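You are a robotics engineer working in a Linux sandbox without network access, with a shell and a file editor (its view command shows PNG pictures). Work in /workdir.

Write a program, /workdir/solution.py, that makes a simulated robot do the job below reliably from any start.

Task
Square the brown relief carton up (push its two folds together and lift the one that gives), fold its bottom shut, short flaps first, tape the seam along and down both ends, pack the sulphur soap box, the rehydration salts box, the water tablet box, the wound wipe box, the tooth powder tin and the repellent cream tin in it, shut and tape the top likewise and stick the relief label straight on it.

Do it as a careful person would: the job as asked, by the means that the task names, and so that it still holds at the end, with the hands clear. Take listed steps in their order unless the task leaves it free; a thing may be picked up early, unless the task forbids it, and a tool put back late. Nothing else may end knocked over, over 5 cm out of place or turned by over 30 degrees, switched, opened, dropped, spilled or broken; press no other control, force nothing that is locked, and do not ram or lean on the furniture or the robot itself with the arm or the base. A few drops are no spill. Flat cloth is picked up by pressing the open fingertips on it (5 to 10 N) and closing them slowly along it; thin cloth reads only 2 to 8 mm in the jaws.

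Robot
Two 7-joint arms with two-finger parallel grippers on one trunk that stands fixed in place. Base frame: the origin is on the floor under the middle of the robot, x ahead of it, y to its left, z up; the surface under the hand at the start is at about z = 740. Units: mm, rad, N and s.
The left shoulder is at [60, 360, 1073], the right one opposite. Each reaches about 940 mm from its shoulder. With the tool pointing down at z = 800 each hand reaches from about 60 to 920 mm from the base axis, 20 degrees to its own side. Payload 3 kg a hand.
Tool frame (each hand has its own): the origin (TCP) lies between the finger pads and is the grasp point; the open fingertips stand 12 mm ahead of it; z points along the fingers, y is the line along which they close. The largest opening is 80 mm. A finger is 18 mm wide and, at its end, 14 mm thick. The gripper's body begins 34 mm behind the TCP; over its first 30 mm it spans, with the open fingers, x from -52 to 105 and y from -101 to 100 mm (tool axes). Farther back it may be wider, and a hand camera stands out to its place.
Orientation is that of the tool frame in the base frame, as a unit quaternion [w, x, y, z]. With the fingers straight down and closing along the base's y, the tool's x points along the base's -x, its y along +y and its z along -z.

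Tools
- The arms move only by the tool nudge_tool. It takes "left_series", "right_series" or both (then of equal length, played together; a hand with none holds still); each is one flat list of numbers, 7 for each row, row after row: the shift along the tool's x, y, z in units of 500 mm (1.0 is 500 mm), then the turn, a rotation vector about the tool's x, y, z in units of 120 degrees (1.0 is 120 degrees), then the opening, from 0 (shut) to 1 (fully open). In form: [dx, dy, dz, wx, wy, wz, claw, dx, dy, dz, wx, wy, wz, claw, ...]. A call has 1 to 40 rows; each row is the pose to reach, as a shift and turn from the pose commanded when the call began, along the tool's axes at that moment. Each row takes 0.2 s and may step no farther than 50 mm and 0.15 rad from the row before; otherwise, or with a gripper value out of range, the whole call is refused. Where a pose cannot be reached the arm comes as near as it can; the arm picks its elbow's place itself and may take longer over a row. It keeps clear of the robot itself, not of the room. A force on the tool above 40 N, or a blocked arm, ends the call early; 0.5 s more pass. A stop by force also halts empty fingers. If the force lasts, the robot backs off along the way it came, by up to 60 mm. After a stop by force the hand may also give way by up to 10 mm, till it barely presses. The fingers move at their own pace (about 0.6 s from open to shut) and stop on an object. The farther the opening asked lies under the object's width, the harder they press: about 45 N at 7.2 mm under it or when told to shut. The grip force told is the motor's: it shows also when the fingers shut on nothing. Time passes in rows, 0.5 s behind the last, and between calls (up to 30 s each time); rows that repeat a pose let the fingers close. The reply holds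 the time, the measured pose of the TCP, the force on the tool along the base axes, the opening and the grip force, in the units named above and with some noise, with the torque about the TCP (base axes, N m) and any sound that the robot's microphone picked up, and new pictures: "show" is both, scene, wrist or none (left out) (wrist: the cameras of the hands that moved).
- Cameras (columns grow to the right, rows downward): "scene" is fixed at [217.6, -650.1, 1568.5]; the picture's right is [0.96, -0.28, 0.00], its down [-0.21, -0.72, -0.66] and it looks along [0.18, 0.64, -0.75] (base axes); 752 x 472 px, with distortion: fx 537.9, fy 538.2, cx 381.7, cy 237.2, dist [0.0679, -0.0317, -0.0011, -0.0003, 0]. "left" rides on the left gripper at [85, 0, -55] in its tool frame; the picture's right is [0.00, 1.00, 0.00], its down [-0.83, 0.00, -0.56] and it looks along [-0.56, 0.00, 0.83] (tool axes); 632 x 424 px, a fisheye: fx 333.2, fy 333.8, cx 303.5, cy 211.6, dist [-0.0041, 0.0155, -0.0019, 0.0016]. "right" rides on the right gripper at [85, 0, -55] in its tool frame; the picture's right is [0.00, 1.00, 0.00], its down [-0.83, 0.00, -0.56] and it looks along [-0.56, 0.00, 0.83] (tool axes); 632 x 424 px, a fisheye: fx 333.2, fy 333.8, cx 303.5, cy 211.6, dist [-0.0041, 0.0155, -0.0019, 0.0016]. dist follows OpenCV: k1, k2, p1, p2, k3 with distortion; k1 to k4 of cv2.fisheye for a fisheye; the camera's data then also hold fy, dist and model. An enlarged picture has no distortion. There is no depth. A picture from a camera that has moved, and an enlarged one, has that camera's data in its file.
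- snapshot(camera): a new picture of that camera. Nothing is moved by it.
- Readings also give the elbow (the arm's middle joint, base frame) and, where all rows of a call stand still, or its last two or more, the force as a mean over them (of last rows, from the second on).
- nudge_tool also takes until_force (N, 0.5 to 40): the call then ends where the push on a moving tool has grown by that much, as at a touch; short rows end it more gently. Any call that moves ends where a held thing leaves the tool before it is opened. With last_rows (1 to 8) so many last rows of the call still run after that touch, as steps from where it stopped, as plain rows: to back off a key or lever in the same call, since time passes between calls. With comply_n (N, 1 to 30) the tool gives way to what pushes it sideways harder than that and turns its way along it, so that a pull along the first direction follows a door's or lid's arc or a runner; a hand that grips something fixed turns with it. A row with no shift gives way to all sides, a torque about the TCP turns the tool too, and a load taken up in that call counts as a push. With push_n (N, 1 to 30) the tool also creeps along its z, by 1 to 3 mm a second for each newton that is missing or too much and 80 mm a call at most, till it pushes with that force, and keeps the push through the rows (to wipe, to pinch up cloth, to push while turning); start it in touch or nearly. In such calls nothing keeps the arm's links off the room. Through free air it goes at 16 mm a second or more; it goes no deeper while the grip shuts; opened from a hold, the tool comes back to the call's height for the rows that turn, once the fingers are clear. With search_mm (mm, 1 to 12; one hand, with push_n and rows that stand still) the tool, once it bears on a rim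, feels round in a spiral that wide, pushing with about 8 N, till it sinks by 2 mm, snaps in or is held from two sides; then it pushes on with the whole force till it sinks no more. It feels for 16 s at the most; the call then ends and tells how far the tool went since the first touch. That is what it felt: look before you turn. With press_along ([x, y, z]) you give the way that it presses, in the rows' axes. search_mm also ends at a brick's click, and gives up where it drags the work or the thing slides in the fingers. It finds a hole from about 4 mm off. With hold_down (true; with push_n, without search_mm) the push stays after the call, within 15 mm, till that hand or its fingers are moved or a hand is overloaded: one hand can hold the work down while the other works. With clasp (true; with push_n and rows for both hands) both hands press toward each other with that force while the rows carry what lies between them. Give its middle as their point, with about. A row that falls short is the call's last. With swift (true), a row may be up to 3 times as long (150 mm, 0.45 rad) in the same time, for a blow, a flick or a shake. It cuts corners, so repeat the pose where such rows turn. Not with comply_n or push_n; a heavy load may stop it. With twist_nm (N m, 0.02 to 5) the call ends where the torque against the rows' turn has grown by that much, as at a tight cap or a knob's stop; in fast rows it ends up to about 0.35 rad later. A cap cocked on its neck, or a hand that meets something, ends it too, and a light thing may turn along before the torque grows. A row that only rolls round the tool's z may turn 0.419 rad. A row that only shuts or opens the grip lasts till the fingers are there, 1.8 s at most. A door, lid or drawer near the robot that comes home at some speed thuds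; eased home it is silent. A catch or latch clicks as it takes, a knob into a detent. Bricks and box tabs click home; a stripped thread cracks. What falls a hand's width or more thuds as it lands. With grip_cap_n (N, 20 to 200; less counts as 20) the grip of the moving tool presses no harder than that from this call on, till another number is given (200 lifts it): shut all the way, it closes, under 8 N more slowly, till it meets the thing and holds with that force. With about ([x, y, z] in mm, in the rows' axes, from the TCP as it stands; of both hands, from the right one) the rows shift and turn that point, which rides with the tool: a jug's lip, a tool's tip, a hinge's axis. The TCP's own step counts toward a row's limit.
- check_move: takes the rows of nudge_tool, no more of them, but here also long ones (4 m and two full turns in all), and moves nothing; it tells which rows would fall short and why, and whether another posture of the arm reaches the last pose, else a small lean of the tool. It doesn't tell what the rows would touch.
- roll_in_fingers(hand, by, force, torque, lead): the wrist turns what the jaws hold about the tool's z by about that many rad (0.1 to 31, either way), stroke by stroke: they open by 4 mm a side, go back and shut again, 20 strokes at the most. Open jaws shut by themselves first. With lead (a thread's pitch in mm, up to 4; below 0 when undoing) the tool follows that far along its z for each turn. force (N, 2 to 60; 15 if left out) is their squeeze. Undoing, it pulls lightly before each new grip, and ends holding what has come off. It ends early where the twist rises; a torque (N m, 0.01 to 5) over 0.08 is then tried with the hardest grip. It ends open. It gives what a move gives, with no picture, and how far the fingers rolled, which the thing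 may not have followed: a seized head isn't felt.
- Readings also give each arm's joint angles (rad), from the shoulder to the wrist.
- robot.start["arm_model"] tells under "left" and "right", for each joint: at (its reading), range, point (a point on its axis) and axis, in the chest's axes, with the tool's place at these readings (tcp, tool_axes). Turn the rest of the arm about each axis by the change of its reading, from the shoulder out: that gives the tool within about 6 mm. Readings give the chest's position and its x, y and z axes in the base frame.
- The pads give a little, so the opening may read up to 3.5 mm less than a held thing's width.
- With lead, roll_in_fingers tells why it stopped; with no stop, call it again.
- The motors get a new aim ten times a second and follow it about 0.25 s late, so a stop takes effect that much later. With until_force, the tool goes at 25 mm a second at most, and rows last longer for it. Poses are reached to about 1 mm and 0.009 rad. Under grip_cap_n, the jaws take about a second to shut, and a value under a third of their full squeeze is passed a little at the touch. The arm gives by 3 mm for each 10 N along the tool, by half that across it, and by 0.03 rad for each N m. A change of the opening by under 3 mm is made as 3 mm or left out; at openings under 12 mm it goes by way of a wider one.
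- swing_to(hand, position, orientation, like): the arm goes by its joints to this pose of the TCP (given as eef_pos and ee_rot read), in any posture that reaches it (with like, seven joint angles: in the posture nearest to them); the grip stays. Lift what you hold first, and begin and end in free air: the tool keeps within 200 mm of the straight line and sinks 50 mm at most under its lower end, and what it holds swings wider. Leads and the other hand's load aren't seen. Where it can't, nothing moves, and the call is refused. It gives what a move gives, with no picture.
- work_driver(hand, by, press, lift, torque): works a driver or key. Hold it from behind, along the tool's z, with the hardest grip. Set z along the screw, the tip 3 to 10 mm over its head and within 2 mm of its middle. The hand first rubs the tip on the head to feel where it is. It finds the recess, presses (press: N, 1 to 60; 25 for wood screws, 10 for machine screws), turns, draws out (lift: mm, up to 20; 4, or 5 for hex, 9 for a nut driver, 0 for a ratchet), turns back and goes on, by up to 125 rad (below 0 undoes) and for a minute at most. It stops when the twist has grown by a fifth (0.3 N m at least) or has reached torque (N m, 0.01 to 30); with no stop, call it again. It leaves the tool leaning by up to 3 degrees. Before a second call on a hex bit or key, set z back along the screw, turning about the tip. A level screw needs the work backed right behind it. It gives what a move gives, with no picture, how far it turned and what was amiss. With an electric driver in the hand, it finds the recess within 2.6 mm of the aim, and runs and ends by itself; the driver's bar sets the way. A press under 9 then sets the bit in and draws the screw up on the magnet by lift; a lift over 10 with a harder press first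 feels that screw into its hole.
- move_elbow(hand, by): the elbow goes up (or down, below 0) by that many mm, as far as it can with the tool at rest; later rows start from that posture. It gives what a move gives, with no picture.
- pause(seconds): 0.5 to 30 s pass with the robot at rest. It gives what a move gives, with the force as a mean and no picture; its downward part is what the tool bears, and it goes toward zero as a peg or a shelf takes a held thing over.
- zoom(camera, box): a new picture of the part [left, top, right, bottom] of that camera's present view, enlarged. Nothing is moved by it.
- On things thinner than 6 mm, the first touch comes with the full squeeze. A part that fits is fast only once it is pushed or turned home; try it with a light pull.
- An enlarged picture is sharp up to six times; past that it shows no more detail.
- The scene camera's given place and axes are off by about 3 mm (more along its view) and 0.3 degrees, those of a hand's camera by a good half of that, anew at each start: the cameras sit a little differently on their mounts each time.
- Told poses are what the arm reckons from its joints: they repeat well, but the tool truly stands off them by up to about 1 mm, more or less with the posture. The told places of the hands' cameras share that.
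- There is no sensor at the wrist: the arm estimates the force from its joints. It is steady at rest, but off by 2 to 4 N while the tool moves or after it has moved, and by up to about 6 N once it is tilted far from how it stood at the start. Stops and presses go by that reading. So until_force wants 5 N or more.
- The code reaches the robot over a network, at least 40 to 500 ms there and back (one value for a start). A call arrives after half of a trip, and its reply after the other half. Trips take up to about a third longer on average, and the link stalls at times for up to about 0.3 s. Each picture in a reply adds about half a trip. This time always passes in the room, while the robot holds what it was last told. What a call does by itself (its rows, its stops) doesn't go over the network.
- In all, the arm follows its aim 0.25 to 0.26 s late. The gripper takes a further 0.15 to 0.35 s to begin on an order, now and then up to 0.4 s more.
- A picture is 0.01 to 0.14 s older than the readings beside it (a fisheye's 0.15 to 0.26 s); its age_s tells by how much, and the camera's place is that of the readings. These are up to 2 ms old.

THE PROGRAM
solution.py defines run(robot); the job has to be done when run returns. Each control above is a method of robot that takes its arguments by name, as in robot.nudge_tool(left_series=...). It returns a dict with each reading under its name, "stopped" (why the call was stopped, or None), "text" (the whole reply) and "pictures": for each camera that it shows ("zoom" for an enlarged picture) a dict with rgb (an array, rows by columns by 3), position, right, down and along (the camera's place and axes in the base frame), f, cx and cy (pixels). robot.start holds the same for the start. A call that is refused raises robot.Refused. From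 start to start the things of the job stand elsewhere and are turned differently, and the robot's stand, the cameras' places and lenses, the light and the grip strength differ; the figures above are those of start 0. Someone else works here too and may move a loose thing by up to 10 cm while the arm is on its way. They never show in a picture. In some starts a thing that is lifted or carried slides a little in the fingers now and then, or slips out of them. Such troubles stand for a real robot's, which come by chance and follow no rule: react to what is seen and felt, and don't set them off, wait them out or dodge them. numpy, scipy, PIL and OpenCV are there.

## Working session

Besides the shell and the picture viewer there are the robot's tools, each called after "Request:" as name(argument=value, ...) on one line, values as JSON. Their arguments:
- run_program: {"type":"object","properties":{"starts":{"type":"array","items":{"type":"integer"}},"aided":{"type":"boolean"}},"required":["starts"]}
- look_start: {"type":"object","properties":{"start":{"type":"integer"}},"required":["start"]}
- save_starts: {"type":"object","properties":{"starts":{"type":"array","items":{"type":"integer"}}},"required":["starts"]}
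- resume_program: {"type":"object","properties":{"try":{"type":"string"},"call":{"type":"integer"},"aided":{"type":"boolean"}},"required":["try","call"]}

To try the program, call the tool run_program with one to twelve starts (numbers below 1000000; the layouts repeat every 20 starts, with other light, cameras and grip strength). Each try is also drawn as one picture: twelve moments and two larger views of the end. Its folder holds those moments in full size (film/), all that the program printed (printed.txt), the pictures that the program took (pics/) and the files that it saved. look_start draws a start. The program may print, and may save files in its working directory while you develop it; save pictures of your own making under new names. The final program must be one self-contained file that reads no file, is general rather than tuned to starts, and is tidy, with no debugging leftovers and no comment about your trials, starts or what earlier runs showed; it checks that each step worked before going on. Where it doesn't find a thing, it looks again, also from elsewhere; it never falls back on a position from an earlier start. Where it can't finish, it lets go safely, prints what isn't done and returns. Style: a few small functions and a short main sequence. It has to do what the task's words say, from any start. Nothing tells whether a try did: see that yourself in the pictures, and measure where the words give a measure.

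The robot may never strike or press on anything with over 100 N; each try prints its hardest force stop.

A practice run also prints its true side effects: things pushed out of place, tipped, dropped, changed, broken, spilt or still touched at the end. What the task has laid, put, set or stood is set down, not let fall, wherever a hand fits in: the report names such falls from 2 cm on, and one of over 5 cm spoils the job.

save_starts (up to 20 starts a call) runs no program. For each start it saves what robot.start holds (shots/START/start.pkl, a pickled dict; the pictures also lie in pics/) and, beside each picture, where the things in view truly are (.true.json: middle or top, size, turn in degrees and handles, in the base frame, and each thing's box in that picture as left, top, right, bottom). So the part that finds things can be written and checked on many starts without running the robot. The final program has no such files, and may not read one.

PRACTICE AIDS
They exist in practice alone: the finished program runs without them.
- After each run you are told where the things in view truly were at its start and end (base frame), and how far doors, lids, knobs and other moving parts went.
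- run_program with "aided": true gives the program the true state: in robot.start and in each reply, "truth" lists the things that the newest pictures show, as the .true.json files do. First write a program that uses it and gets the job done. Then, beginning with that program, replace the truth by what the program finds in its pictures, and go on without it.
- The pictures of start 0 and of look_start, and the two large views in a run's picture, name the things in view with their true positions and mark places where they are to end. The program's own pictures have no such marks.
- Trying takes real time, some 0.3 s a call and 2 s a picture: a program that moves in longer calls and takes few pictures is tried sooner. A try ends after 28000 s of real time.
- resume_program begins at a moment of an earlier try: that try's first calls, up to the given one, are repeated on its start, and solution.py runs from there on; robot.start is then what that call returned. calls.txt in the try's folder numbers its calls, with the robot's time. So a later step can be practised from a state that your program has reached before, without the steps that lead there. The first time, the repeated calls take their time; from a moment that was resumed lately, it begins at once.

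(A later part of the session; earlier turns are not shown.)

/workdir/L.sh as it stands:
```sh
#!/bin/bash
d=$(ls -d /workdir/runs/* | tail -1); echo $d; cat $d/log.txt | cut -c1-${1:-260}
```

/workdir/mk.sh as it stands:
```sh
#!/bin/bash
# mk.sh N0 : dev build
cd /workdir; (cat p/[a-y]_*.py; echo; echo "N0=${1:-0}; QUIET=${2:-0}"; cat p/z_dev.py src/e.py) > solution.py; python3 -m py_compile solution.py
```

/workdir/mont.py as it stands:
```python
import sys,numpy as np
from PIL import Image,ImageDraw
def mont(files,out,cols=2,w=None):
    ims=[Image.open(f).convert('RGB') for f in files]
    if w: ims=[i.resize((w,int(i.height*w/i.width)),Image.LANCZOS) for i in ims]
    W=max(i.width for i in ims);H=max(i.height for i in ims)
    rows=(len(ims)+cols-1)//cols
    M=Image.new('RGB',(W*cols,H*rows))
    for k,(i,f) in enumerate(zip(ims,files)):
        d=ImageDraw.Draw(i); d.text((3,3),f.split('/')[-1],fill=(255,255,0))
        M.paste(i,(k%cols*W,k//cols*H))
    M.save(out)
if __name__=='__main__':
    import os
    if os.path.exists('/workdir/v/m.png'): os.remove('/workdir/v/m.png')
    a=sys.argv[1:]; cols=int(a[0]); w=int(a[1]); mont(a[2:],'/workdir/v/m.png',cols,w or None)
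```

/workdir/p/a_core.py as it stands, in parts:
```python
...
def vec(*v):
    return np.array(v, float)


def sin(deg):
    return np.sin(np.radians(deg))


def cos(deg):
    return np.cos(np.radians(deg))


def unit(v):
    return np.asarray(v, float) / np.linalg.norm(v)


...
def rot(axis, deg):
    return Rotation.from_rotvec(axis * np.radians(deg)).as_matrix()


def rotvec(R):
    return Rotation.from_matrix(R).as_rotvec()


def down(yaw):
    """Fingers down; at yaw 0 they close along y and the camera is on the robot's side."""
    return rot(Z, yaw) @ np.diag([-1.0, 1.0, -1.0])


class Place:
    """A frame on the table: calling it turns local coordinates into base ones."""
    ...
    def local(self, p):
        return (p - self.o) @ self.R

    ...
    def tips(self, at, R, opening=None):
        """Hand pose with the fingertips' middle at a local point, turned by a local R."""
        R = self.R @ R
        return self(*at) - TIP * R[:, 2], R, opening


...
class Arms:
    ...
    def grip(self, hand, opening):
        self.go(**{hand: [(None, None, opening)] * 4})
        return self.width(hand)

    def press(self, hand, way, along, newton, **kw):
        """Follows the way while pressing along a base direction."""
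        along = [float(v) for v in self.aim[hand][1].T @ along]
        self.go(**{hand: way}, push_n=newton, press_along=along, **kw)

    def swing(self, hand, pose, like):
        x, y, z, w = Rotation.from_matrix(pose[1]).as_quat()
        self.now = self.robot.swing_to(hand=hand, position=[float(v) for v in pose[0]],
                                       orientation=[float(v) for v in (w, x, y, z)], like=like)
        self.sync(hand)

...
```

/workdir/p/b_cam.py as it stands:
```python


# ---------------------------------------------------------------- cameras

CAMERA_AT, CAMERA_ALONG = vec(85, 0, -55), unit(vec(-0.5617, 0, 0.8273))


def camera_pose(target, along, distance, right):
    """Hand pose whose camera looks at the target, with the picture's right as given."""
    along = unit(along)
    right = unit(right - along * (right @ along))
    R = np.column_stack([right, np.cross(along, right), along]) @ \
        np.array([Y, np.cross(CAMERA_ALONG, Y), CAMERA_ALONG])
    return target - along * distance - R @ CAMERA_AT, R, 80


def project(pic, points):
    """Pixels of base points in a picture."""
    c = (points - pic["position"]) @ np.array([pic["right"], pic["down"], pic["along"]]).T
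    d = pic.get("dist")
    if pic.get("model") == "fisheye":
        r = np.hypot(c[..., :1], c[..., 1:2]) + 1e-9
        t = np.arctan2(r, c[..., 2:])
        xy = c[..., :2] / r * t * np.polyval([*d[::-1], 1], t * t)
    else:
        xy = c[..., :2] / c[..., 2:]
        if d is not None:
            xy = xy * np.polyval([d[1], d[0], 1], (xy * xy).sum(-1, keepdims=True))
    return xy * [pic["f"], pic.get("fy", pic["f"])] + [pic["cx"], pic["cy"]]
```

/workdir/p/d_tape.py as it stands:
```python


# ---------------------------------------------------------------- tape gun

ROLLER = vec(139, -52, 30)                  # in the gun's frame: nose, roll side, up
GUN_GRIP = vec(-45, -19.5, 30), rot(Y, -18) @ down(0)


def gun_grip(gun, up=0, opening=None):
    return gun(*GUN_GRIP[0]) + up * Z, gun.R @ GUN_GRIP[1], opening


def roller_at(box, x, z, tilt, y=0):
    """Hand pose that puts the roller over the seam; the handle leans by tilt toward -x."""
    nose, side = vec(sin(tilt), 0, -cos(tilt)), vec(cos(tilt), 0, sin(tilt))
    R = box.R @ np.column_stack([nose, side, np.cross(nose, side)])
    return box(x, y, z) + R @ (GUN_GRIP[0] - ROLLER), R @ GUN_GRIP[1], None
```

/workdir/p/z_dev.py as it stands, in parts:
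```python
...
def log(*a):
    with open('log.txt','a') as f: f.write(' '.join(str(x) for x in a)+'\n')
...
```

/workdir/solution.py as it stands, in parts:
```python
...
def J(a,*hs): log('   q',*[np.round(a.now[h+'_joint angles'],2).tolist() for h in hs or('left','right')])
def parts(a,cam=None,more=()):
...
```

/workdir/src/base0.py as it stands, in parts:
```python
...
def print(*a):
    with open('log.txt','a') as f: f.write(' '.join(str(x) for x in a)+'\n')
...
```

```bash
cd /workdir; ./L.sh
```

```text
/workdir/runs/050_start8
196[805] l[592,-214,970] F[0,0,0] w0.0 r[350,-351,971] F[2,0,-1] 
   q [0.77, 0.77, 0.03, 1.22, 0.2, 1.0, -1.96] [0.14, -0.71, -0.14, 2.99, -0.12, 0.86, -0.39]
197[807] l[592,-214,900] F[0,-2,-3] w0.0 r[350,-351,901] F[0,0,0] 
198[811] l[520,-255,846] F[4,-1,5] w0.0 r[423,-312,842] F[-2,-3,5] 
   T C[423,-202,787] y31 t90 | I[473,-285,748] | kbf 90 | lbf 90 | ltf 91 | lw 92 | rbf 90 | rtf 90 | rw 92
   q [0.6, 0.92, 0.4, 1.38, -0.21, 0.71, -1.68] [0.93, -0.0, -0.8, 2.83, -0.01, 0.31, -0.36]
200[828] l[561,-231,952] F[3,0,0] w0.0 r[380,-334,954] F[2,1,-1] 
   T C[423,-202,787] y31 t90 | I[473,-285,748] | ftf -60 | ktf -59 | ltf 54 | lw 92 | rbf 90 | rtf 54 | rw 92
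201[832] l[360,-83,1012] F[2,-1,-2] w0.0 
202[836] r[494,-325,902] F[1,0,0] 
203[838] r[494,-326,838] F[-2,-2,7] 
   T C[423,-202,787] y31 t90 | I[473,-285,748] | kbf 90 | ktf -59 | kw 88 | lbf 90 | ltf 96 | rbf 90 | rtf 96
   q [0.68, 0.03, 0.3, 2.19, -0.01, 0.92, -0.09] [1.89, -0.53, -1.97, 2.52, -0.65, 0.6, -1.61]
204[841] r[494,-326,834] F[2,0,8] 
   T C[423,-202,787] y31 t90 | I[473,-285,748] | kbf 90 | ktf -59 | kw 88 | lbf 90 | ltf 99 | rbf 90 | rtf 99
205[844] l[380,-120,872] F[0,0,-1] 
206[846] l[416,-185,901] F[0,3,-1] 
   T C[424,-202,787] y31 t90 | I[473,-285,748] | ftf -3 | kbf 90 | ktf -62 | kw 88 | lbf 90 | ltf 104 | rtf 104
207[847] l[436,-219,891] F[0,2,2] 
   T C[424,-202,787] y31 t90 | I[473,-285,748] | ftf 36 | kbf 90 | ktf -62 | kw 88 | lbf 90 | ltf 104 | rtf 105
208[849] l[454,-254,857] F[0,2,3] 
   T C[424,-202,787] y30 t90 | I[473,-286,748] | ftf 82 | kbf 90 | ktf -63 | kw 88 | lbf 90 | ltf 105 | rtf 105
209[852] l[455,-255,849] F[0,4,10] 
210[853] r[506,-348,966] F[1,0,-1] 
   T C[424,-202,787] y30 t90 | I[473,-286,748] | fbf 90 | ftf 90 | ktf -59 | lbf 90 | ltf 90 | rbf 90 | rtf 90
211[856] r[562,-449,866] F[1,0,0] 
212[858] r[525,-384,895] F[1,-2,0] 
   T C[424,-203,787] y30 t90 | I[473,-286,748] | fbf 90 | ftf 90 | ktf 2 | kw 88 | ltf 90 | rbf 90 | rtf 90
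213[860] r[507,-349,884] F[2,-5,2] 
   T C[424,-202,787] y30 t90 | I[473,-286,748] | fbf 90 | ftf 90 | ktf 43 | kw 88 | ltf 90 | rbf 90 | rtf 90
214[862] r[487,-314,851] F[3,-1,5] 
   T C[424,-202,787] y30 t90 | I[473,-286,748] | fbf 90 | ftf 90 | kbf 90 | ktf 89 | kw 88 | ltf 90 | rtf 90
215[863] r[487,-314,849] F[0,-2,14] 
217[896] l[398,-152,1011] F[3,0,-1] r[544,-416,1008] F[1,0,-1] 
   T C[424,-202,787] y30 t90 | I[473,-286,748] | ftf 50 | kbf 90 | ktf 50 | kw 88 | ltf 89 | lw 92 | rtf 89
   q [0.81, 0.18, 0.18, 2.05, -0.03, 0.74, -0.07] [1.38, -0.57, -1.45, 2.26, -0.47, 1.11, -1.85]
   T C[424,-202,787] y30 t90 | I[473,-286,748] | ftf 50 | kbf 90 | ktf 50 | kw 88 | ltf 89 | lw 92 | rtf 89
```

```bash
cd /workdir; cp src/e.py src/e6.py; tail -1 runs/050_start8/calls.txt; sed -n '/^def main/,$p' runs/039_start8/solution.py; cat >> p/d_tape.py <<'E'


def hold(arms, box, at, R, opening):
    """The left fingertips come down on the carton's top and stay pressing."""
    arms.go(left=box.tips(at + Z * 5, R, opening), step=15)
    arms.press("left", [STILL] * 8, -Z, 14, hold_down=True)


def stroke(arms, box, top):
    """Rolls the tape up the far end, along the seam and down the near end, and cuts it."""
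    def move(*way, step=8):
        arms.go(right=[roller_at(box, x, top + z, *rest) for x, z, *rest in way], step=step)

    def roll(way, along, newton, step=5):
        arms.press("right", [roller_at(box, x, top + z, tilt) for x, z, tilt in way], box.R @ along, newton, step=step)
        p, R, _ = arms.aim["right"]
        return box.local(p - R @ GUN_GRIP[1].T @ (GUN_GRIP[0] - ROLLER)) - top * Z

    tilt = -10 if top > 150 else 0
    move((60, 40, 0, -220), (140, -45, tilt, -160), (140, -55, tilt), (128, -55, tilt), step=30)
    x = roll([(128, -55, tilt)] * 8, -X, 5)[0]
    x = roll([(x, -8, tilt)], -X, 5)[0]
    move((x + 2, 4, tilt), (x + 1, 12, tilt), (x - 4, 16, tilt), (104, 16, tilt / 2), (102, 15, 0))
    z = roll([(102, 15, 0)] * 6 + [(80, 15, 0)], -Z, 8)[2]
    arms.go(left=[box.tips((-80, 0, top + 30), down(0)), box.tips((-40, 170, top + 100), rot(X, -20) @ down(0))])
    z = roll([(-60, z, 3)], -Z, 8, 8)[2]
    R = rot(X, -20) @ down(-90)
    arms.go(left=[box.tips((85, 150, top + 70), R, 30), box.tips((80, 30, top + 40), R)])
    hold(arms, box, vec(80, 30, top + 3), R, 30)
    z = roll([(-104, z, 3)], -Z, 8)[2]
    move((-106, z + 8, 3), (-110, z + 8, 46), (-120, z + 4, 46), (-125, 2, 46), (-125, -6, 46))
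    x = roll([(-125, -6, 46)] * 6, X, 5)[0]
    x = roll([(x, -55, 46)], X, 5)[0]
    move((x, -55, 43), (x, -55, 40), (x, -55, 40))
    move((-140, -50, 40), (-150, 30, 20), step=15)
    arms.go(left=[box.tips((80, 40, top + 50), R), box.tips((60, 200, top + 120), R)])
    move((-60, 40, 0, -200), step=40)
E
sed -i 's/^TIP = 12.0 .*/&\nSTILL = (None, None, None)      # a way point that changes nothing/' p/a_core.py
cat > src/e.py <<'E'
def main(a):
    box=Place(473,-286,30); gun=Place(429,-653,2); top=96.5
    a.go(left=box.tips((-80,0,260),down(0),80),right=gun_grip(gun,300,60)); J(a)
    a.go(right=[gun_grip(gun,50)]); a.go(right=gun_grip(gun),step=15); a.grip('right',0)
    a.go(right=gun_grip(gun,40),step=10); a.go(right=gun_grip(gun,250)); J(a)
    a.go(left=box.tips((-80,0,top+80),down(0)))
    hold(a,box,vec(-80,0,top),down(0),80); parts(a,'scene')
    go=a.go
    def g2(**kw):
        if 'right' in kw: kw['show']='scene'
        r=go(**kw)
        if 'right' in kw: J(a,'right')
        return r
    a.go=g2
    stroke(a,box,top); parts(a,more=['gun'])
E
./mk.sh 218
```

```text
219 906.8 s snapshot
def main(a):
    box=Place(476,-291,28); top=189.5; gun=Place(427,-651,2)
    a.aim['left']=(*a.pose('left'),30)
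    G=lambda x,z,t,y=0:roller_at(box,x,top+z,t,y)
    a.go(left=[a.shifted('left',60*Z),box.tips((40,150,350),rot(X,-20)@down(-90),60)])
    a.go(right=[G(-150,30,20),G(-60,30,0,-200),gun_grip(gun,200),gun_grip(gun,20)])
    a.go(right=gun_grip(gun,1),step=5); a.grip('right',60); a.go(right=gun_grip(gun,200),show='scene'); parts(a,more=['gun']); J(a)
    peek(a,'scene',box(-50,0,170),90)
    b0=box.moved(turn=-28)
    a.go(left=b0.tips((0,170,350),down(-90)),right=b0.tips((0,-170,350),down(90)))
    both(a,[clasp(b0,330,170,-180,-40),clasp(b0,300,170,-180,-15),clasp(box,260,150,-180,-15),clasp(box,135,125,-180,-15)],show='scene'); J(a); parts(a)
    both(a,[clasp(box,135,92,-180,-15)],step=5,show='scene'); parts(a)
    both(a,[clasp(box,200,92,-180,-15)],step=15,show='scene'); parts(a)
    both(a,[clasp(box,200,92,-180,0)],show='scene'); parts(a)
    both(a,[clasp(box,200,92,r,0) for r in (-135,-90)],show='scene'); parts(a); J(a)
    both(a,[clasp(box,200,92,r,0) for r in (-45,0)],show='scene'); parts(a); J(a)
    both(a,[clasp(box,200,92,0,25)],show='scene'); parts(a); J(a)
    both(a,[clasp(box,70,92,0,25)],step=20,show='scene'); parts(a); J(a)
```

Request:
resume_program(try="050_start8", call=218, aided=true)

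```text
start 8: the program ran to its end; ended at 934 s after 13 calls; force stops 1, the hardest at 73 N; side effects: relief carton back top is still touched; relief carton front top is still touched; relief gun is still touched; picture: runs/051_start8/film.png
truly, at the start (base frame, mm): brown relief carton middle [403.0, -235.0, 742.0], turned -90.0 degrees; sulphur soap box middle [279.0, -74.0, 754.0], turned 87.0 degrees; brown relief carton inside top [363.0, -235.0, 838.0], turned -90.0 degrees; rehydration salts box middle [400.0, 62.0, 756.0], turned -102.0 degrees; water tablet box middle [271.0, 114.0, 752.0], turned 140.0 degrees; wound wipe box middle [604.0, 161.0, 755.0], turned -171.0 degrees; tooth powder tin middle [418.0, 173.0, 757.0], turned -168.0 degrees; repellent cream tin middle [504.0, 170.0, 754.0], turned 111.0 degrees; relief label middle [516.0, -34.0, 815.0], turned -90.0 degrees; carton leaflet middle [757.0, -330.0, 873.0], turned -90.0 degrees; label feeder middle [544.0, -34.0, 777.0], turned -90.0 degrees; brown relief carton back top flap middle [497.0, -425.0, 752.0], turned to 0.0 degrees (shut 90.0, open 0.0); brown relief carton left top flap middle [493.0, -220.0, 749.0], turned to 0.0 degrees (shut 90.0, open 0.0); brown relief carton right top flap middle [493.0, -440.0, 745.0], turned to -0.0 degrees (shut 90.0, open 0.0); brown relief carton front top flap middle [497.0, -235.0, 742.0], turned to 0.0 degrees (shut 90.0, open 0.0); brown relief carton back wall middle [403.0, -425.0, 752.0], turned to 178.0 degrees (shut 90.0, open 0.0)
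truly, at the end (base frame, mm): brown relief carton middle [425.0, -201.0, 787.0], turned 31.0 degrees; sulphur soap box middle [488.0, -224.0, 761.0], turned -149.0 degrees; brown relief carton inside top [474.0, -285.0, 748.0], turned 31.0 degrees; rehydration salts box middle [459.0, -348.0, 763.0], turned -150.0 degrees; water tablet box middle [413.0, -270.0, 759.0], turned 31.0 degrees; wound wipe box middle [534.0, -304.0, 762.0], turned -150.0 degrees; tooth powder tin middle [409.0, -273.0, 788.0], turned 76.0 degrees; repellent cream tin middle [490.0, -224.0, 789.0], turned -138.0 degrees; relief label middle [516.0, -34.0, 815.0], turned -90.0 degrees; brown relief carton left top flap middle [418.0, -320.0, 829.0], turned to 89.7 degrees (shut 90.0, open 0.0); brown relief carton left wall middle [376.0, -343.0, 787.0], turned to 91.6 degrees (shut 90.0, open 0.0); red tape gun middle [709.0, -345.0, 946.0], turned 92.0 degrees; brown relief carton back top flap middle [494.0, -329.0, 835.0], turned to 87.6 degrees (shut 90.0, open 0.0); brown relief carton front top flap middle [450.0, -243.0, 835.0], turned to 87.7 degrees (shut 90.0, open 0.0); brown relief carton left bottom flap middle [418.0, -320.0, 745.0], turned to 89.8 degrees (shut 90.0, open 0.0); brown relief carton back wall middle [519.0, -371.0, 787.0], turned to 88.4 degrees (shut 90.0, open 0.0)
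truly, parts that move: brown relief carton back top flap turns from 90 (shut) to 0 (open) degrees: 0 at the start, -62.9 to 90.2 on the way, 87.6 at the end; brown relief carton left top flap turns from 90 (shut) to 0 (open) degrees: 0 at the start, 0 to 104.7 on the way, 89.7 at the end; brown relief carton right top flap turns from 90 (shut) to 0 (open) degrees: -0 at the start, -0 to 105.2 on the way, 88.9 at the end; brown relief carton front top flap turns from 90 (shut) to 0 (open) degrees: 0 at the start, -59.6 to 90.6 on the way, 87.7 at the end; brown relief carton back wall turns from 90 (shut) to 0 (open) degrees: 178 at the start, 88.4 to 178 on the way, 88.4 at the end; brown relief carton right wall turns from 90 (shut) to 0 (open) degrees: 91.6 at the start, 91.6 to 91.6 on the way, 91.6 at the end; brown relief carton left wall turns from 90 (shut) to 0 (open) degrees: 91.6 at the start, 91.6 to 91.6 on the way, 91.6 at the end; brown relief carton left bottom flap turns from 90 (shut) to 0 (open) degrees: 89.8 at the start, 89.8 to 89.8 on the way, 89.8 at the end
```

```bash
cd /workdir; ./L.sh
```

```text
/workdir/runs/051_start8
219[911] l[403,-316,1012] F[2,2,-1] r[393,-659,1067] F[1,0,-1] 
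220[912] l[405,-326,1012] F[1,1,0] r[384,-674,1070] F[2,0,-1] 
   q [1.11, 0.81, -0.0, 1.0, 0.0, 1.33, 1.63] [0.16, -0.66, -0.95, 2.53, -0.42, 0.83, -0.52]
221[914] r[384,-673,820] F[2,0,0] 
222[916] r[384,-674,770] F[1,-1,-1] 
223[918] r[384,-674,770] F[1,-1,-1] w22.0 
224[920] r[383,-674,810] F[1,1,-5] w22.0 
225[922] r[384,-674,1020] F[1,0,-6] w22.0 
   q [1.11, 0.81, -0.0, 1.0, 0.0, 1.33, 1.63] [0.18, -0.57, -1.03, 2.61, -0.39, 0.67, -0.57]
226[923] l[405,-326,929] F[2,-1,-1] 
227[925] l[405,-327,857] F[-1,1,6] 
228[927] l[405,-327,847] F[-1,1,12] 
   T C[424,-202,787] y30 t90 | I[473,-286,748] | ftf 90 | ktf 90 | kw 88 | lbf 90 | ltf 90 | lw 92
230[934] r[694,-358,992] F[0,-2,-1] w22.0 in row 22 (left hand): the force on the tool passed its limit at 73 N (the readings are from after the
   230 TEXT ['the right upper arm leant on something, up to 62 N', 'hardest press of base, trunk or arm so far: 54 N']
TROUBLE stopped in row 22 (left hand): the force on the tool passed its limit at 73 N (the readings are from after the stop) (hand on the other arm); the commanded pose is now the measured one
```

```bash
cd /workdir; ls runs/051_start8/pics | tail -4; python3 mont.py 2 640 $(ls runs/051_start8/pics/*scene.png | tail -1) $(ls runs/051_start8/film/*.png | tail -1); grep -n " q " runs/035_start8/log.txt runs/039_start8/log.txt runs/038_start8/log.txt | cut -c1-160
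```

```text
283_scene.json
283_scene.png
284_scene.json
284_scene.png
runs/035_start8/log.txt:6:   q [0.48, 0.22, 0.5, 2.19, -0.17, 0.33, 0.02] [1.48, -0.52, -1.63, 2.18, -0.16, 1.19, -2.06]
runs/035_start8/log.txt:11:   q [0.49, 0.12, 0.52, 1.89, -0.06, 0.97, -0.05] [1.15, -0.47, -1.19, 2.12, -0.28, 1.31, -1.95]
runs/035_start8/log.txt:14:   q [1.01, 0.92, 0.28, 0.65, -0.23, 1.59, 1.67] [0.1, -0.63, -0.9, 2.54, -0.36, 0.82, -0.56]
runs/035_start8/log.txt:20:   q [1.01, 0.95, 0.28, 0.61, -0.22, 1.61, 1.66] [0.13, -0.54, -0.98, 2.62, -0.34, 0.66, -0.61]
runs/035_start8/log.txt:24:   q [0.96, 0.9, 0.27, 1.06, -0.22, 1.21, 1.7] [0.13, -0.54, -0.98, 2.62, -0.34, 0.66, -0.61]
runs/039_start8/log.txt:7:   q [0.49, 0.06, 0.43, 2.05, 0.05, 0.7, -0.21] [-0.76, -0.21, -0.04, 2.66, 0.46, 0.52, -1.21]
runs/038_start8/log.txt:31:   q [0.62, 0.62, 0.31, 1.66, -0.19, 0.55, -0.09] [-0.84, -0.21, 0.06, 2.67, 0.56, 1.94, -0.47]
```

View /workdir/v/m.png

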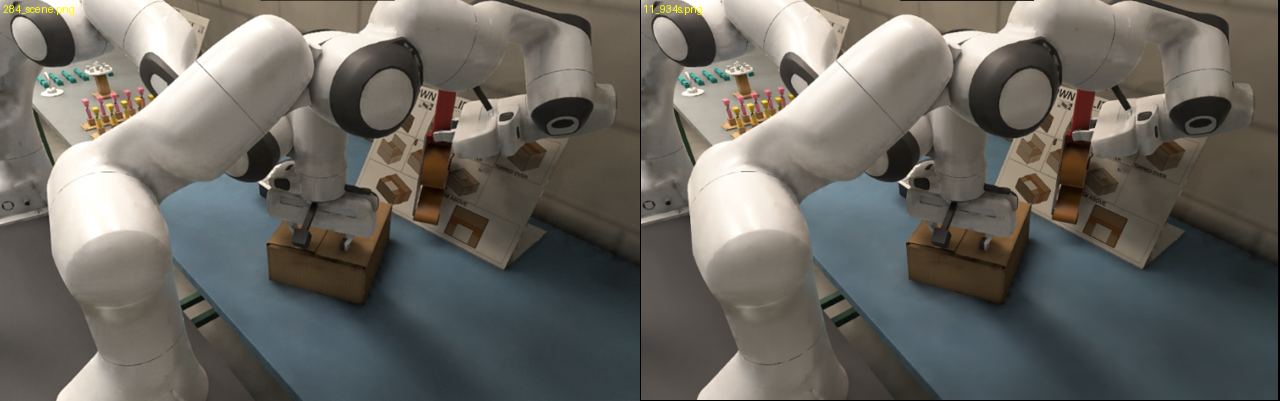

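```bash
cd /workdir; cat > kin2.py <<'E'
import numpy as np, pickle
exec(open('p/a_core.py').read()); exec(open('p/b_cam.py').read()); exec(open('p/c_carton.py').read()); exec(open('p/d_tape.py').read())
S=pickle.load(open('/workdir/shots/3/start.pkl','rb')); M=S['arm_model']; CH=np.array(S['chest position']); A=np.array
def rod(a,t):
    K=A([[0,-a[2],a[1]],[a[2],0,-a[0]],[-a[1],a[0],0]]); return np.eye(3)+np.sin(t)*K+(1-np.cos(t))*K@K
def fk(h,q):
    m=M[h]; R=np.eye(3); t=np.zeros(3); P=[];Ax=[]
    for i in range(7):
        a=unit(m['axis'][i]); p=A(m['point'][i]); P.append(R@p+t+CH); Ax.append(R@a)
        Q=rod(a,q[i]-m['at'][i]); t=t+R@(p-Q@p); R=R@Q
    return R@A(m['tcp'])+t+CH,R@A(m['tool_axes']).T,A(P),A(Ax)
def ik(h,q,p,R,n=30):
    q=A(q,float); lo,hi=A(M[h]['range']).T
    for _ in range(n):
        c,Rc,P,Ax=fk(h,q); e=np.r_[(p-c)/300,rotvec(R@Rc.T)]
        J=np.vstack([np.cross(Ax,c-P).T/300,Ax.T]); d=J.T@np.linalg.solve(J@J.T+1e-3*np.eye(6),e)
        q=np.clip(q+d/max(1,abs(d).max()/.3),lo,hi)
    return q,np.linalg.norm(p-fk(h,q)[0])
def path(h,q,W):
    p,R=fk(h,q)[:2]; out=[]
    for p1,R1,*_ in W:
        rv=rotvec(R.T@R1); m=int(max(1,np.linalg.norm(p1-p)/40,np.linalg.norm(rv)/.15))
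        for j in range(1,m+1): q,e=ik(h,q,p+(p1-p)*j/m,R@Rotation.from_rotvec(rv*j/m).as_matrix(),n=3 if j<m else 10)
        p,R=p1,R1; out.append((q,e))
    return out
def marg(h,q):
    lo,hi=A(M[h]['range']).T; m=np.minimum(q-lo,hi-q); return f"j{m.argmin()+1}:{m.min():.2f}"
def spheres(h,q):
    c,R,P,Ax=fk(h,q); out=[]
    def seg(a,b,r): out.extend((a+(b-a)*t,r) for t in np.linspace(0,1,7))
    seg(P[1],P[2],62); seg(P[3]-Ax[3]*55,P[3]+Ax[3]*55,62); seg(P[3],P[4],58); seg(P[5]-Ax[5]*50,P[5]+Ax[5]*50,50); seg(c-R[:,2]*110,c-R[:,2]*350,46)
    seg(c-R[:,2]*65-R[:,1]*72,c-R[:,2]*65+R[:,1]*72,32); out.append((c+R@[85,0,-55],28))
    return A([o[0] for o in out]),A([o[1] for o in out])
def clear(ql,qr):
    a,ra=spheres('left',ql); b,rb=spheres('right',qr)
    D=np.linalg.norm(a[:,None]-b[None],axis=2)-ra[:,None]-rb[None]; i,j=np.unravel_index(D.argmin(),D.shape)
    return f"{D.min():.0f}({i//7},{j//7})"
E
cat > t1.py <<'E'
from kin2 import *
print(fk('right',M['right']['at'])[2].round(), M['right']['range'])
box=Place(480,-286,28)
for top in (96.5,189.5):
  W=[roller_at(box,x,top+z,*r) for x,z,*r in((60,40,0,-220),(140,-45,0,-160),(128,-55,0),(80,15,0),(20,15,0),(-60,15,3),(-104,15,3),(-125,-55,46),(-150,30,20),(-60,40,0,-200))]
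  for name,R in(('vert',down(0)),('diag45',rot(Z,-45)@rot(Y,-25)@down(0)),('diag55/35',rot(Z,-55)@rot(Y,-35)@down(0))):
    ql=path('left',[.5,.3,.4,1.9,0,1,0],[box.tips((-75,0,top),R)])[0][0]
    for q0 in([0.18,-0.57,-1.03,2.61,-0.39,0.67,-0.57],[-.3,.4,-.3,2.1,1,1.5,-1],[.2,.6,-.8,2,1,1.5,-1],[.3,.9,-1.1,2,.6,1.5,-1]):
        o=path('right',q0,W)
        print(top,name,o[0][0].round(1),'elb',fk('right',o[2][0])[2][3].round(),[clear(ql,q) for q,_ in o[1:5]],'' if name!='vert' else [marg('right',q) for q,_ in o[2:]])
E
python3 t1.py
```

```text
[[  60. -360. 1073.]
 [  60. -360. 1073.]
 [ 143. -338. 1377.]
 [ 217. -311. 1355.]
 [ 560. -182. 1214.]
 [ 560. -182. 1214.]
 [ 642. -150. 1107.]] [[-2.86234, 2.86234], [-1.72788, 1.72788], [-2.86234, 2.86234], [0.10472, 3.03687], [-2.86234, 2.86234], [-0.57596, 3.12414], [-3.64774, 2.07694]]
96.5 vert [-0.1  1.  -0.7  1.   1.3  2.4  0.7] elb [ 317. -290. 1262.] ['-66(4,1)', '-85(4,2)', '-40(4,2)', '-22(4,2)'] ['j2:0.99', 'j6:1.09', 'j4:1.04', 'j4:0.79', 'j4:0.68', 'j4:0.37', 'j4:0.44', 'j6:0.67']
96.5 vert [-0.3  0.9 -0.2  1.   1.   2.3  0.8] elb [ 312. -351. 1281.] ['-46(4,1)', '-55(4,2)', '-19(4,2)', '2(4,2)'] ['j2:1.10', 'j4:1.21', 'j4:1.03', 'j4:0.78', 'j4:0.68', 'j4:0.36', 'j4:0.46', 'j6:0.86']
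96.5 vert [-0.1  1.  -0.6  1.   1.2  2.4  0.7] elb [ 316. -295. 1265.] ['-64(4,1)', '-84(4,2)', '-39(4,2)', '-19(4,2)'] ['j2:1.00', 'j6:1.11', 'j4:1.04', 'j4:0.78', 'j4:0.68', 'j4:0.36', 'j4:0.44', 'j6:0.69']
96.5 vert [-0.   1.  -0.8  1.   1.4  2.5  0.7] elb [ 319. -264. 1248.] ['-73(4,1)', '-79(4,2)', '-50(4,2)', '-38(4,2)'] ['j2:0.91', 'j6:0.99', 'j6:1.03', 'j4:0.80', 'j4:0.68', 'j4:0.32', 'j4:0.44', 'j6:0.66']
96.5 diag45 [-0.1  1.  -0.7  1.   1.3  2.4  0.7] elb [ 317. -290. 1262.] ['-28(4,0)', '-10(4,1)', '28(4,1)', '59(4,1)'] 
96.5 diag45 [-0.3  0.9 -0.2  1.   1.   2.3  0.8] elb [ 312. -351. 1281.] ['9(4,0)', '13(4,1)', '55(4,1)', '82(4,2)'] 
96.5 diag45 [-0.1  1.  -0.6  1.   1.2  2.4  0.7] elb [ 316. -295. 1265.] ['-25(4,0)', '-8(4,1)', '31(4,1)', '61(4,1)'] 
96.5 diag45 [-0.   1.  -0.8  1.   1.4  2.5  0.7] elb [ 319. -264. 1248.] ['-41(4,0)', '-15(4,1)', '16(4,1)', '43(4,1)'] 
96.5 diag55/35 [-0.1  1.  -0.7  1.   1.3  2.4  0.7] elb [ 317. -290. 1262.] ['24(4,0)', '17(4,0)', '49(4,0)', '70(4,0)'] 
96.5 diag55/35 [-0.3  0.9 -0.2  1.   1.   2.3  0.8] elb [ 312. -351. 1281.] ['52(4,0)', '52(4,0)', '77(4,0)', '88(4,0)'] 
96.5 diag55/35 [-0.1  1.  -0.6  1.   1.2  2.4  0.7] elb [ 316. -295. 1265.] ['26(4,0)', '21(4,0)', '52(4,0)', '73(4,0)'] 
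96.5 diag55/35 [-0.   1.  -0.8  1.   1.4  2.5  0.7] elb [ 319. -264. 1248.] ['12(4,0)', '-4(4,0)', '33(4,0)', '53(4,0)'] 
189.5 vert [-0.1  0.9 -0.6  0.8  1.4  2.5  1. ] elb [ 289. -298. 1297.] ['-58(4,1)', '-91(4,2)', '-56(4,2)', '-21(4,2)'] ['j6:1.05', 'j6:1.03', 'j6:1.08', 'j4:0.84', 'j4:0.74', 'j4:0.32', 'j4:0.53', 'j6:0.53']
189.5 vert [-0.3  0.9 -0.2  0.8  1.1  2.4  1. ] elb [ 282. -354. 1312.] ['-36(4,1)', '-53(4,2)', '-32(4,2)', '-4(4,2)'] ['j6:1.23', 'j6:1.17', 'j4:1.09', 'j4:0.85', 'j4:0.75', 'j4:0.35', 'j4:0.56', 'j6:0.72']
189.5 vert [-0.2  0.9 -0.6  0.8  1.4  2.5  1. ] elb [ 288. -303. 1300.] ['-57(4,1)', '-88(4,2)', '-53(4,2)', '-19(4,2)'] ['j6:1.07', 'j6:1.04', 'j6:1.09', 'j4:0.84', 'j4:0.74', 'j4:0.32', 'j4:0.53', 'j6:0.55']
189.5 vert [-0.1  1.  -0.8  0.8  1.5  2.6  1. ] elb [ 294. -271. 1283.] ['-61(4,1)', '-94(4,2)', '-70(4,2)', '-40(4,2)'] ['j6:0.94', 'j6:0.92', 'j6:0.98', 'j4:0.83', 'j4:0.72', 'j4:0.30', 'j4:0.51', 'j3:0.81']
189.5 diag45 [-0.1  0.9 -0.6  0.8  1.4  2.5  1. ] elb [ 289. -298. 1297.] ['-35(4,0)', '-69(4,1)', '-35(4,1)', '10(4,1)'] 
189.5 diag45 [-0.3  0.9 -0.2  0.8  1.1  2.4  1. ] elb [ 282. -354. 1312.] ['-1(4,1)', '-50(4,1)', '-8(4,1)', '30(4,1)'] 
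189.5 diag45 [-0.2  0.9 -0.6  0.8  1.4  2.5  1. ] elb [ 288. -303. 1300.] ['-31(4,0)', '-69(4,1)', '-33(4,1)', '12(4,1)'] 
189.5 diag45 [-0.1  1.  -0.8  0.8  1.5  2.6  1. ] elb [ 294. -271. 1283.] ['-49(4,0)', '-71(4,1)', '-45(4,1)', '-8(4,1)'] 
189.5 diag55/35 [-0.1  0.9 -0.6  0.8  1.4  2.5  1. ] elb [ 289. -298. 1297.] ['8(4,0)', '-22(4,1)', '2(4,1)', '39(4,1)'] 
189.5 diag55/35 [-0.3  0.9 -0.2  0.8  1.1  2.4  1. ] elb [ 282. -354. 1312.] ['44(4,0)', '15(4,1)', '39(4,1)', '65(4,1)'] 
189.5 diag55/35 [-0.2  0.9 -0.6  0.8  1.4  2.5  1. ] elb [ 288. -303. 1300.] ['11(4,0)', '-19(4,1)', '6(4,1)', '43(4,1)'] 
189.5 diag55/35 [-0.1  1.  -0.8  0.8  1.5  2.6  1. ] elb [ 294. -271. 1283.] ['-6(4,0)', '-42(4,0)', '-20(4,1)', '14(4,1)'] 
```

```bash
cd /workdir; cat > t1.py <<'E'
from kin2 import *
box=Place(485,-286,28)
for top in (96.5,189.5):
  W=[roller_at(box,x,top+z,*r) for x,z,*r in((20,60,0,-200),(140,-45,0,-160),(128,-55,0),(80,15,0),(20,15,0),(-60,15,3),(-104,15,3),(-125,-55,46),(-150,30,20),(-60,40,0,-200))]
  for name,R in(('vert',down(0)),('diag45',rot(Z,-45)@rot(Y,-25)@down(0)),('diag55/35',rot(Z,-55)@rot(Y,-35)@down(0))):
    ql=path('left',[.5,.3,.4,1.9,0,1,0],[box.tips((-75,0,top),R)])[0][0]
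    R2=rot(X,-20)@down(-90); q2=path('left',ql,[box.tips((80,30,top),R2)])[0][0]
    for q0 in([-.7,.9,.5,1.3,.5,2,.7],[-.9,1.1,1,1.3,.1,2,.7]):
        o=path('right',q0,W)
        print(top,name,o[0][0].round(1),'elb',fk('right',o[2][0])[2][3].round(),[clear(ql,q) for q,_ in o[:5]],[clear(q2,q) for q,_ in o[5:9]] if name!='vert' else [marg('right',q) for q,_ in o[2:]])
        if name=='vert': print('     elbows',[fk('right',q)[2][3].round().astype(int).tolist() for q,_ in o[5:]], o[7][0].round(1))
E
python3 t1.py
```

```text
96.5 vert [-0.8  0.7  0.5  1.3  0.6  2.1  0.9] elb [ 307. -450. 1266.] ['95(4,1)', '15(4,1)', '8(4,2)', '15(4,2)', '7(4,5)'] ['j2:1.01', 'j4:1.20', 'j4:1.02', 'j4:0.78', 'j4:0.69', 'j4:0.36', 'j4:0.49', 'j6:1.07']
     elbows [[163, -408, 1379], [141, -392, 1388], [132, -435, 1383], [92, -346, 1398], [237, -516, 1298]] [-1.1  0.1  0.4  2.7  0.6  1.7 -0.6]
96.5 vert [-1.   0.9  1.   1.3  0.3  2.   1.1] elb [ 301. -523. 1221.] ['152(4,1)', '60(4,1)', '51(4,2)', '54(4,5)', '7(4,5)'] ['j2:0.78', 'j2:0.97', 'j4:0.98', 'j4:0.75', 'j4:0.66', 'j4:0.32', 'j1:0.32', 'j2:0.94']
     elbows [[135, -512, 1352], [107, -491, 1368], [1, -558, 1326], [-1, -492, 1365], [205, -581, 1265]] [-2.3  0.6  1.4  2.7  0.2  1.5 -0.2]
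96.5 diag45 [-0.8  0.7  0.5  1.3  0.6  2.1  0.9] elb [ 307. -450. 1266.] ['100(4,0)', '68(4,1)', '68(4,1)', '97(4,0)', '90(4,5)'] ['92(4,5)', '109(4,5)', '191(5,5)', '189(4,5)']
96.5 diag45 [-1.   0.9  1.   1.3  0.3  2.   1.1] elb [ 301. -523. 1221.] ['124(4,0)', '98(4,0)', '108(4,0)', '121(4,0)', '90(4,5)'] ['92(4,5)', '109(4,5)', '191(5,5)', '189(4,5)']
96.5 diag55/35 [-0.8  0.7  0.5  1.3  0.6  2.1  0.9] elb [ 307. -450. 1266.] ['109(4,0)', '93(4,0)', '95(4,0)', '105(4,0)', '108(4,0)'] ['92(4,5)', '109(4,5)', '191(5,5)', '189(4,5)']
96.5 diag55/35 [-1.   0.9  1.   1.3  0.3  2.   1.1] elb [ 301. -523. 1221.] ['119(4,0)', '109(4,0)', '114(4,0)', '119(4,0)', '116(4,5)'] ['92(4,5)', '109(4,5)', '191(5,5)', '189(4,5)']
189.5 vert [-0.8  0.7  0.5  1.2  0.7  2.2  1.1] elb [ 280. -439. 1301.] ['79(4,1)', '15(4,1)', '4(4,2)', '3(4,2)', '7(4,5)'] ['j7:1.12', 'j7:1.11', 'j4:1.09', 'j4:0.87', 'j4:0.78', 'j4:0.38', 'j4:0.60', 'j6:0.92']
     elbows [[130, -374, 1392], [109, -355, 1396], [86, -361, 1398], [63, -310, 1396], [225, -503, 1316]] [-1.  -0.2  0.3  2.7  0.6  2.  -0.5]
189.5 vert [-1.   0.9  1.   1.2  0.4  2.1  1.2] elb [ 278. -511. 1263.] ['135(4,1)', '56(4,1)', '42(4,2)', '45(4,2)', '7(4,5)'] ['j2:0.92', 'j7:0.93', 'j7:1.04', 'j4:0.84', 'j1:0.63', 'j1:0.26', 'j1:0.25', 'j7:0.99']
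     elbows [[108, -450, 1383], [66, -477, 1378], [-82, -538, 1307], [-53, -506, 1342], [196, -567, 1286]] [-2.6  0.8  1.8  2.7  0.2  1.6  0.1]
189.5 diag45 [-0.8  0.7  0.5  1.2  0.7  2.2  1.1] elb [ 280. -439. 1301.] ['76(4,1)', '42(4,1)', '18(4,1)', '37(4,1)', '56(4,1)'] ['92(4,5)', '109(4,5)', '191(5,5)', '189(4,5)']
189.5 diag45 [-1.   0.9  1.   1.2  0.4  2.1  1.2] elb [ 278. -511. 1263.] ['128(4,1)', '78(4,1)', '88(4,1)', '103(4,1)', '90(4,5)'] ['92(4,5)', '109(4,5)', '191(5,5)', '189(4,5)']
189.5 diag55/35 [-0.8  0.7  0.5  1.2  0.7  2.2  1.1] elb [ 280. -439. 1301.] ['119(4,0)', '88(4,1)', '83(4,1)', '89(4,1)', '95(4,1)'] ['92(4,5)', '109(4,5)', '191(5,5)', '189(4,5)']
189.5 diag55/35 [-1.   0.9  1.   1.2  0.4  2.1  1.2] elb [ 278. -511. 1263.] ['141(4,0)', '120(4,0)', '130(4,0)', '137(4,0)', '116(4,5)'] ['92(4,5)', '109(4,5)', '191(5,5)', '189(4,5)']
```

```bash
cd /workdir; python3 - <<'E'
s=open('p/d_tape.py').read()
s=s.replace("""    move((60, 40, 0, -220), (140, -45, tilt, -160), (140, -55, tilt), (128, -55, tilt), step=30)
""","""    arms.swing("right", roller_at(box, 20, 290, 0, -200), [-.8, .7, .6, 1.3, .6, 2.1, 1])
    R = rot(Z, -52) @ rot(Y, -32) @ down(0)
    arms.go(left=[box.tips((-75, 100, top + 110), R, 80), box.tips((-75, 0, top + 80), R)])
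    hold(arms, box, vec(-75, 0, top), R, 80)
    move((140, -45, tilt, -160), (140, -55, tilt), (128, -55, tilt), step=30)
""")
s=s.replace("""    z = roll([(102, 15, 0)] * 6 + [(80, 15, 0)], -Z, 8)[2]
    arms.go(left=[box.tips((-80, 0, top + 30), down(0)), box.tips((-40, 170, top + 100), rot(X, -20) @ down(0))])
""","""    z = roll([(102, 15, 0)] * 6 + [(50, 15, 0)], -Z, 8)[2]
    arms.go(left=[box.tips((-75, 5, top + 30), R), box.tips((-40, 170, top + 100), R)])
""")
open('p/d_tape.py','w').write(s)
E
cat > src/e.py <<'E'
def main(a):
    box=Place(473,-286,30); gun=Place(429,-653,2); top=96.5
    a.go(left=box.tips((0,250,280),down(-90),80),right=gun_grip(gun,300,60))
    a.go(right=[gun_grip(gun,50)]); a.go(right=gun_grip(gun),step=15); a.grip('right',0)
    a.go(right=gun_grip(gun,40),step=10); a.go(right=gun_grip(gun,250))
    go=a.go
    def g2(**kw):
        if 'right' in kw: kw['show']='scene'
        r=go(**kw)
        if 'right' in kw: log('    ',np.round(a.now['right_joint angles'],1).tolist(),a.now['right_elbow'])
        return r
    a.go=g2
    stroke(a,box,top); parts(a,more=['gun'])
E
./mk.sh 218
```

```text
(no output)
```

Request:
resume_program(try="050_start8", call=218, aided=true)

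```text
start 8: the program ran to its end; ended at 974 s after 26 calls; force stops 1, the hardest at 40 N; side effects: relief carton front top is still touched; relief gun is still touched; picture: runs/052_start8/film.png
truly, at the start (base frame, mm): brown relief carton middle [403.0, -235.0, 742.0], turned -90.0 degrees; sulphur soap box middle [279.0, -74.0, 754.0], turned 87.0 degrees; brown relief carton inside top [363.0, -235.0, 838.0], turned -90.0 degrees; rehydration salts box middle [400.0, 62.0, 756.0], turned -102.0 degrees; water tablet box middle [271.0, 114.0, 752.0], turned 140.0 degrees; wound wipe box middle [604.0, 161.0, 755.0], turned -171.0 degrees; tooth powder tin middle [418.0, 173.0, 757.0], turned -168.0 degrees; repellent cream tin middle [504.0, 170.0, 754.0], turned 111.0 degrees; relief label middle [516.0, -34.0, 815.0], turned -90.0 degrees; carton leaflet middle [757.0, -330.0, 873.0], turned -90.0 degrees; label feeder middle [544.0, -34.0, 777.0], turned -90.0 degrees; brown relief carton back top flap middle [497.0, -425.0, 752.0], turned to 0.0 degrees (shut 90.0, open 0.0); brown relief carton left top flap middle [493.0, -220.0, 749.0], turned to 0.0 degrees (shut 90.0, open 0.0); brown relief carton right top flap middle [493.0, -440.0, 745.0], turned to -0.0 degrees (shut 90.0, open 0.0); brown relief carton front top flap middle [497.0, -235.0, 742.0], turned to 0.0 degrees (shut 90.0, open 0.0); brown relief carton back wall middle [403.0, -425.0, 752.0], turned to 178.0 degrees (shut 90.0, open 0.0)
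truly, at the end (base frame, mm): brown relief carton middle [426.0, -217.0, 787.0], turned 35.0 degrees; relief label middle [516.0, -34.0, 815.0], turned -90.0 degrees; brown relief carton right top flap middle [531.0, -260.0, 829.0], turned to 89.8 degrees (shut 90.0, open 0.0); red tape gun middle [289.0, -390.0, 952.0], turned 32.0 degrees; brown relief carton front top flap middle [454.0, -257.0, 833.0], turned to 90.0 degrees (shut 90.0, open 0.0); brown relief carton back top flap middle [506.0, -339.0, 833.0], turned to 90.0 degrees (shut 90.0, open 0.0); brown relief carton left top flap middle [429.0, -336.0, 829.0], turned to 89.8 degrees (shut 90.0, open 0.0); brown relief carton back wall middle [534.0, -378.0, 787.0], turned to 88.4 degrees (shut 90.0, open 0.0); label feeder middle [544.0, -34.0, 777.0], turned -90.0 degrees; brown relief carton left wall middle [389.0, -363.0, 787.0], turned to 91.6 degrees (shut 90.0, open 0.0); carton leaflet middle [798.0, -327.0, 873.0], turned -89.0 degrees
truly, parts that move: brown relief carton back top flap turns from 90 (shut) to 0 (open) degrees: 0 at the start, 0 to 90.2 on the way, 90 at the end; brown relief carton left top flap turns from 90 (shut) to 0 (open) degrees: 0 at the start, 0 to 90 on the way, 89.8 at the end; brown relief carton right top flap turns from 90 (shut) to 0 (open) degrees: -0 at the start, -0 to 90 on the way, 89.8 at the end; brown relief carton front top flap turns from 90 (shut) to 0 (open) degrees: 0 at the start, 0 to 90.3 on the way, 90 at the end; brown relief carton back wall turns from 90 (shut) to 0 (open) degrees: 178 at the start, 88.4 to 178 on the way, 88.4 at the end; brown relief carton left wall turns from 90 (shut) to 0 (open) degrees: 91.6 at the start, 91.6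 to 91.6 on the way, 91.6 at the end
```

```bash
cd /workdir; ./L.sh | tail -n +7
```

```text
224[919] r[384,-674,810] F[2,0,-5] w22.0 
225[922] r[384,-673,1020] F[2,-1,-6] w22.0 
226[926] r[620,-434,1214] F[1,1,-2] w22.0 
227[929] l[403,-321,926] F[0,1,0] 
228[930] l[402,-321,855] F[-1,2,6] 
229[933] l[402,-322,849] F[-1,2,14] 
230[937] r[609,-204,966] F[1,1,-2] w22.0 
     [-0.5, 0.7, 0.6, 1.7, 0.7, 1.6, 0.9] [302.1, -451.9, 1272.0]
231[939] r[606,-207,965] F[3,1,-2] w22.0 
     [-0.6, 0.7, 0.6, 1.7, 0.7, 1.6, 0.8] [300.0, -452.1, 1274.0]
232[942] r[604,-209,1012] F[2,2,-2] w22.0 
     [-0.6, 0.6, 0.6, 1.7, 0.7, 1.6, 0.9] [282.1, -448.0, 1296.1]
233[945] r[589,-217,1036] F[0,1,-1] w22.0 
     [-0.6, 0.5, 0.6, 1.8, 0.7, 1.6, 0.9] [264.2, -444.0, 1313.0]
234[949] r[544,-244,1033] F[2,2,2] w22.0 
   234 TEXT ['heard: rip, rip']
     [-0.7, 0.4, 0.6, 2.0, 0.8, 1.7, 0.8] [232.0, -439.0, 1339.1]
235[951] l[348,-156,942] F[1,-1,0] 
   235 TEXT ['heard: rip']
236[955] r[441,-303,1034] F[2,1,10] w22.0 
     [-0.8, 0.1, 0.6, 2.3, 0.8, 1.8, 0.5] [162.1, -406.2, 1380.0]
237[958] l[526,-215,884] F[1,2,0] 
238[959] l[526,-216,851] F[1,0,0] 
239[961] l[526,-216,849] F[-1,4,15] 
240[964] r[402,-325,1034] F[2,2,6] w22.0 
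   240 TEXT ['heard: snap']
     [-0.9, 0.0, 0.5, 2.4, 0.7, 1.9, 0.5] [141.1, -391.0, 1387.9]
241[970] r[265,-405,990] F[-13,-9,28] w22.0 
     [-1.0, -0.1, 0.2, 2.7, 0.5, 1.9, -0.6] [104.9, -394.1, 1395.3]
242[972] r[263,-406,988] F[-7,-4,22] w22.0 
     [-1.0, -0.1, 0.2, 2.7, 0.5, 1.9, -0.6] [103.9, -394.9, 1395.1]
243[974] r[256,-412,967] F[0,0,-1] w22.6 in row 6 (right hand): the force on the tool passed its limit at 40 N (the readings are from after the
TROUBLE stopped in row 6 (right hand): the force on the tool passed its limit at 40 N (the readings are from after the stop); the commanded pose is now the measured one
```

```bash
cd /workdir; f=$(ls runs/052_start8/pics/*scene.png | tail -10); python3 - $f <<'E'
import sys; from PIL import Image, ImageDraw
fs=sys.argv[1:]; W=Image.new('RGB',(5*380,2*340))
for i,f in enumerate(fs):
    im=Image.open(f).crop((260,40,640,380)); ImageDraw.Draw(im).text((2,2),f[-13:],fill='yellow'); W.paste(im,(i%5*380,i//5*340))
W.save('v/m.png')
E
```

```text
(no output)
```

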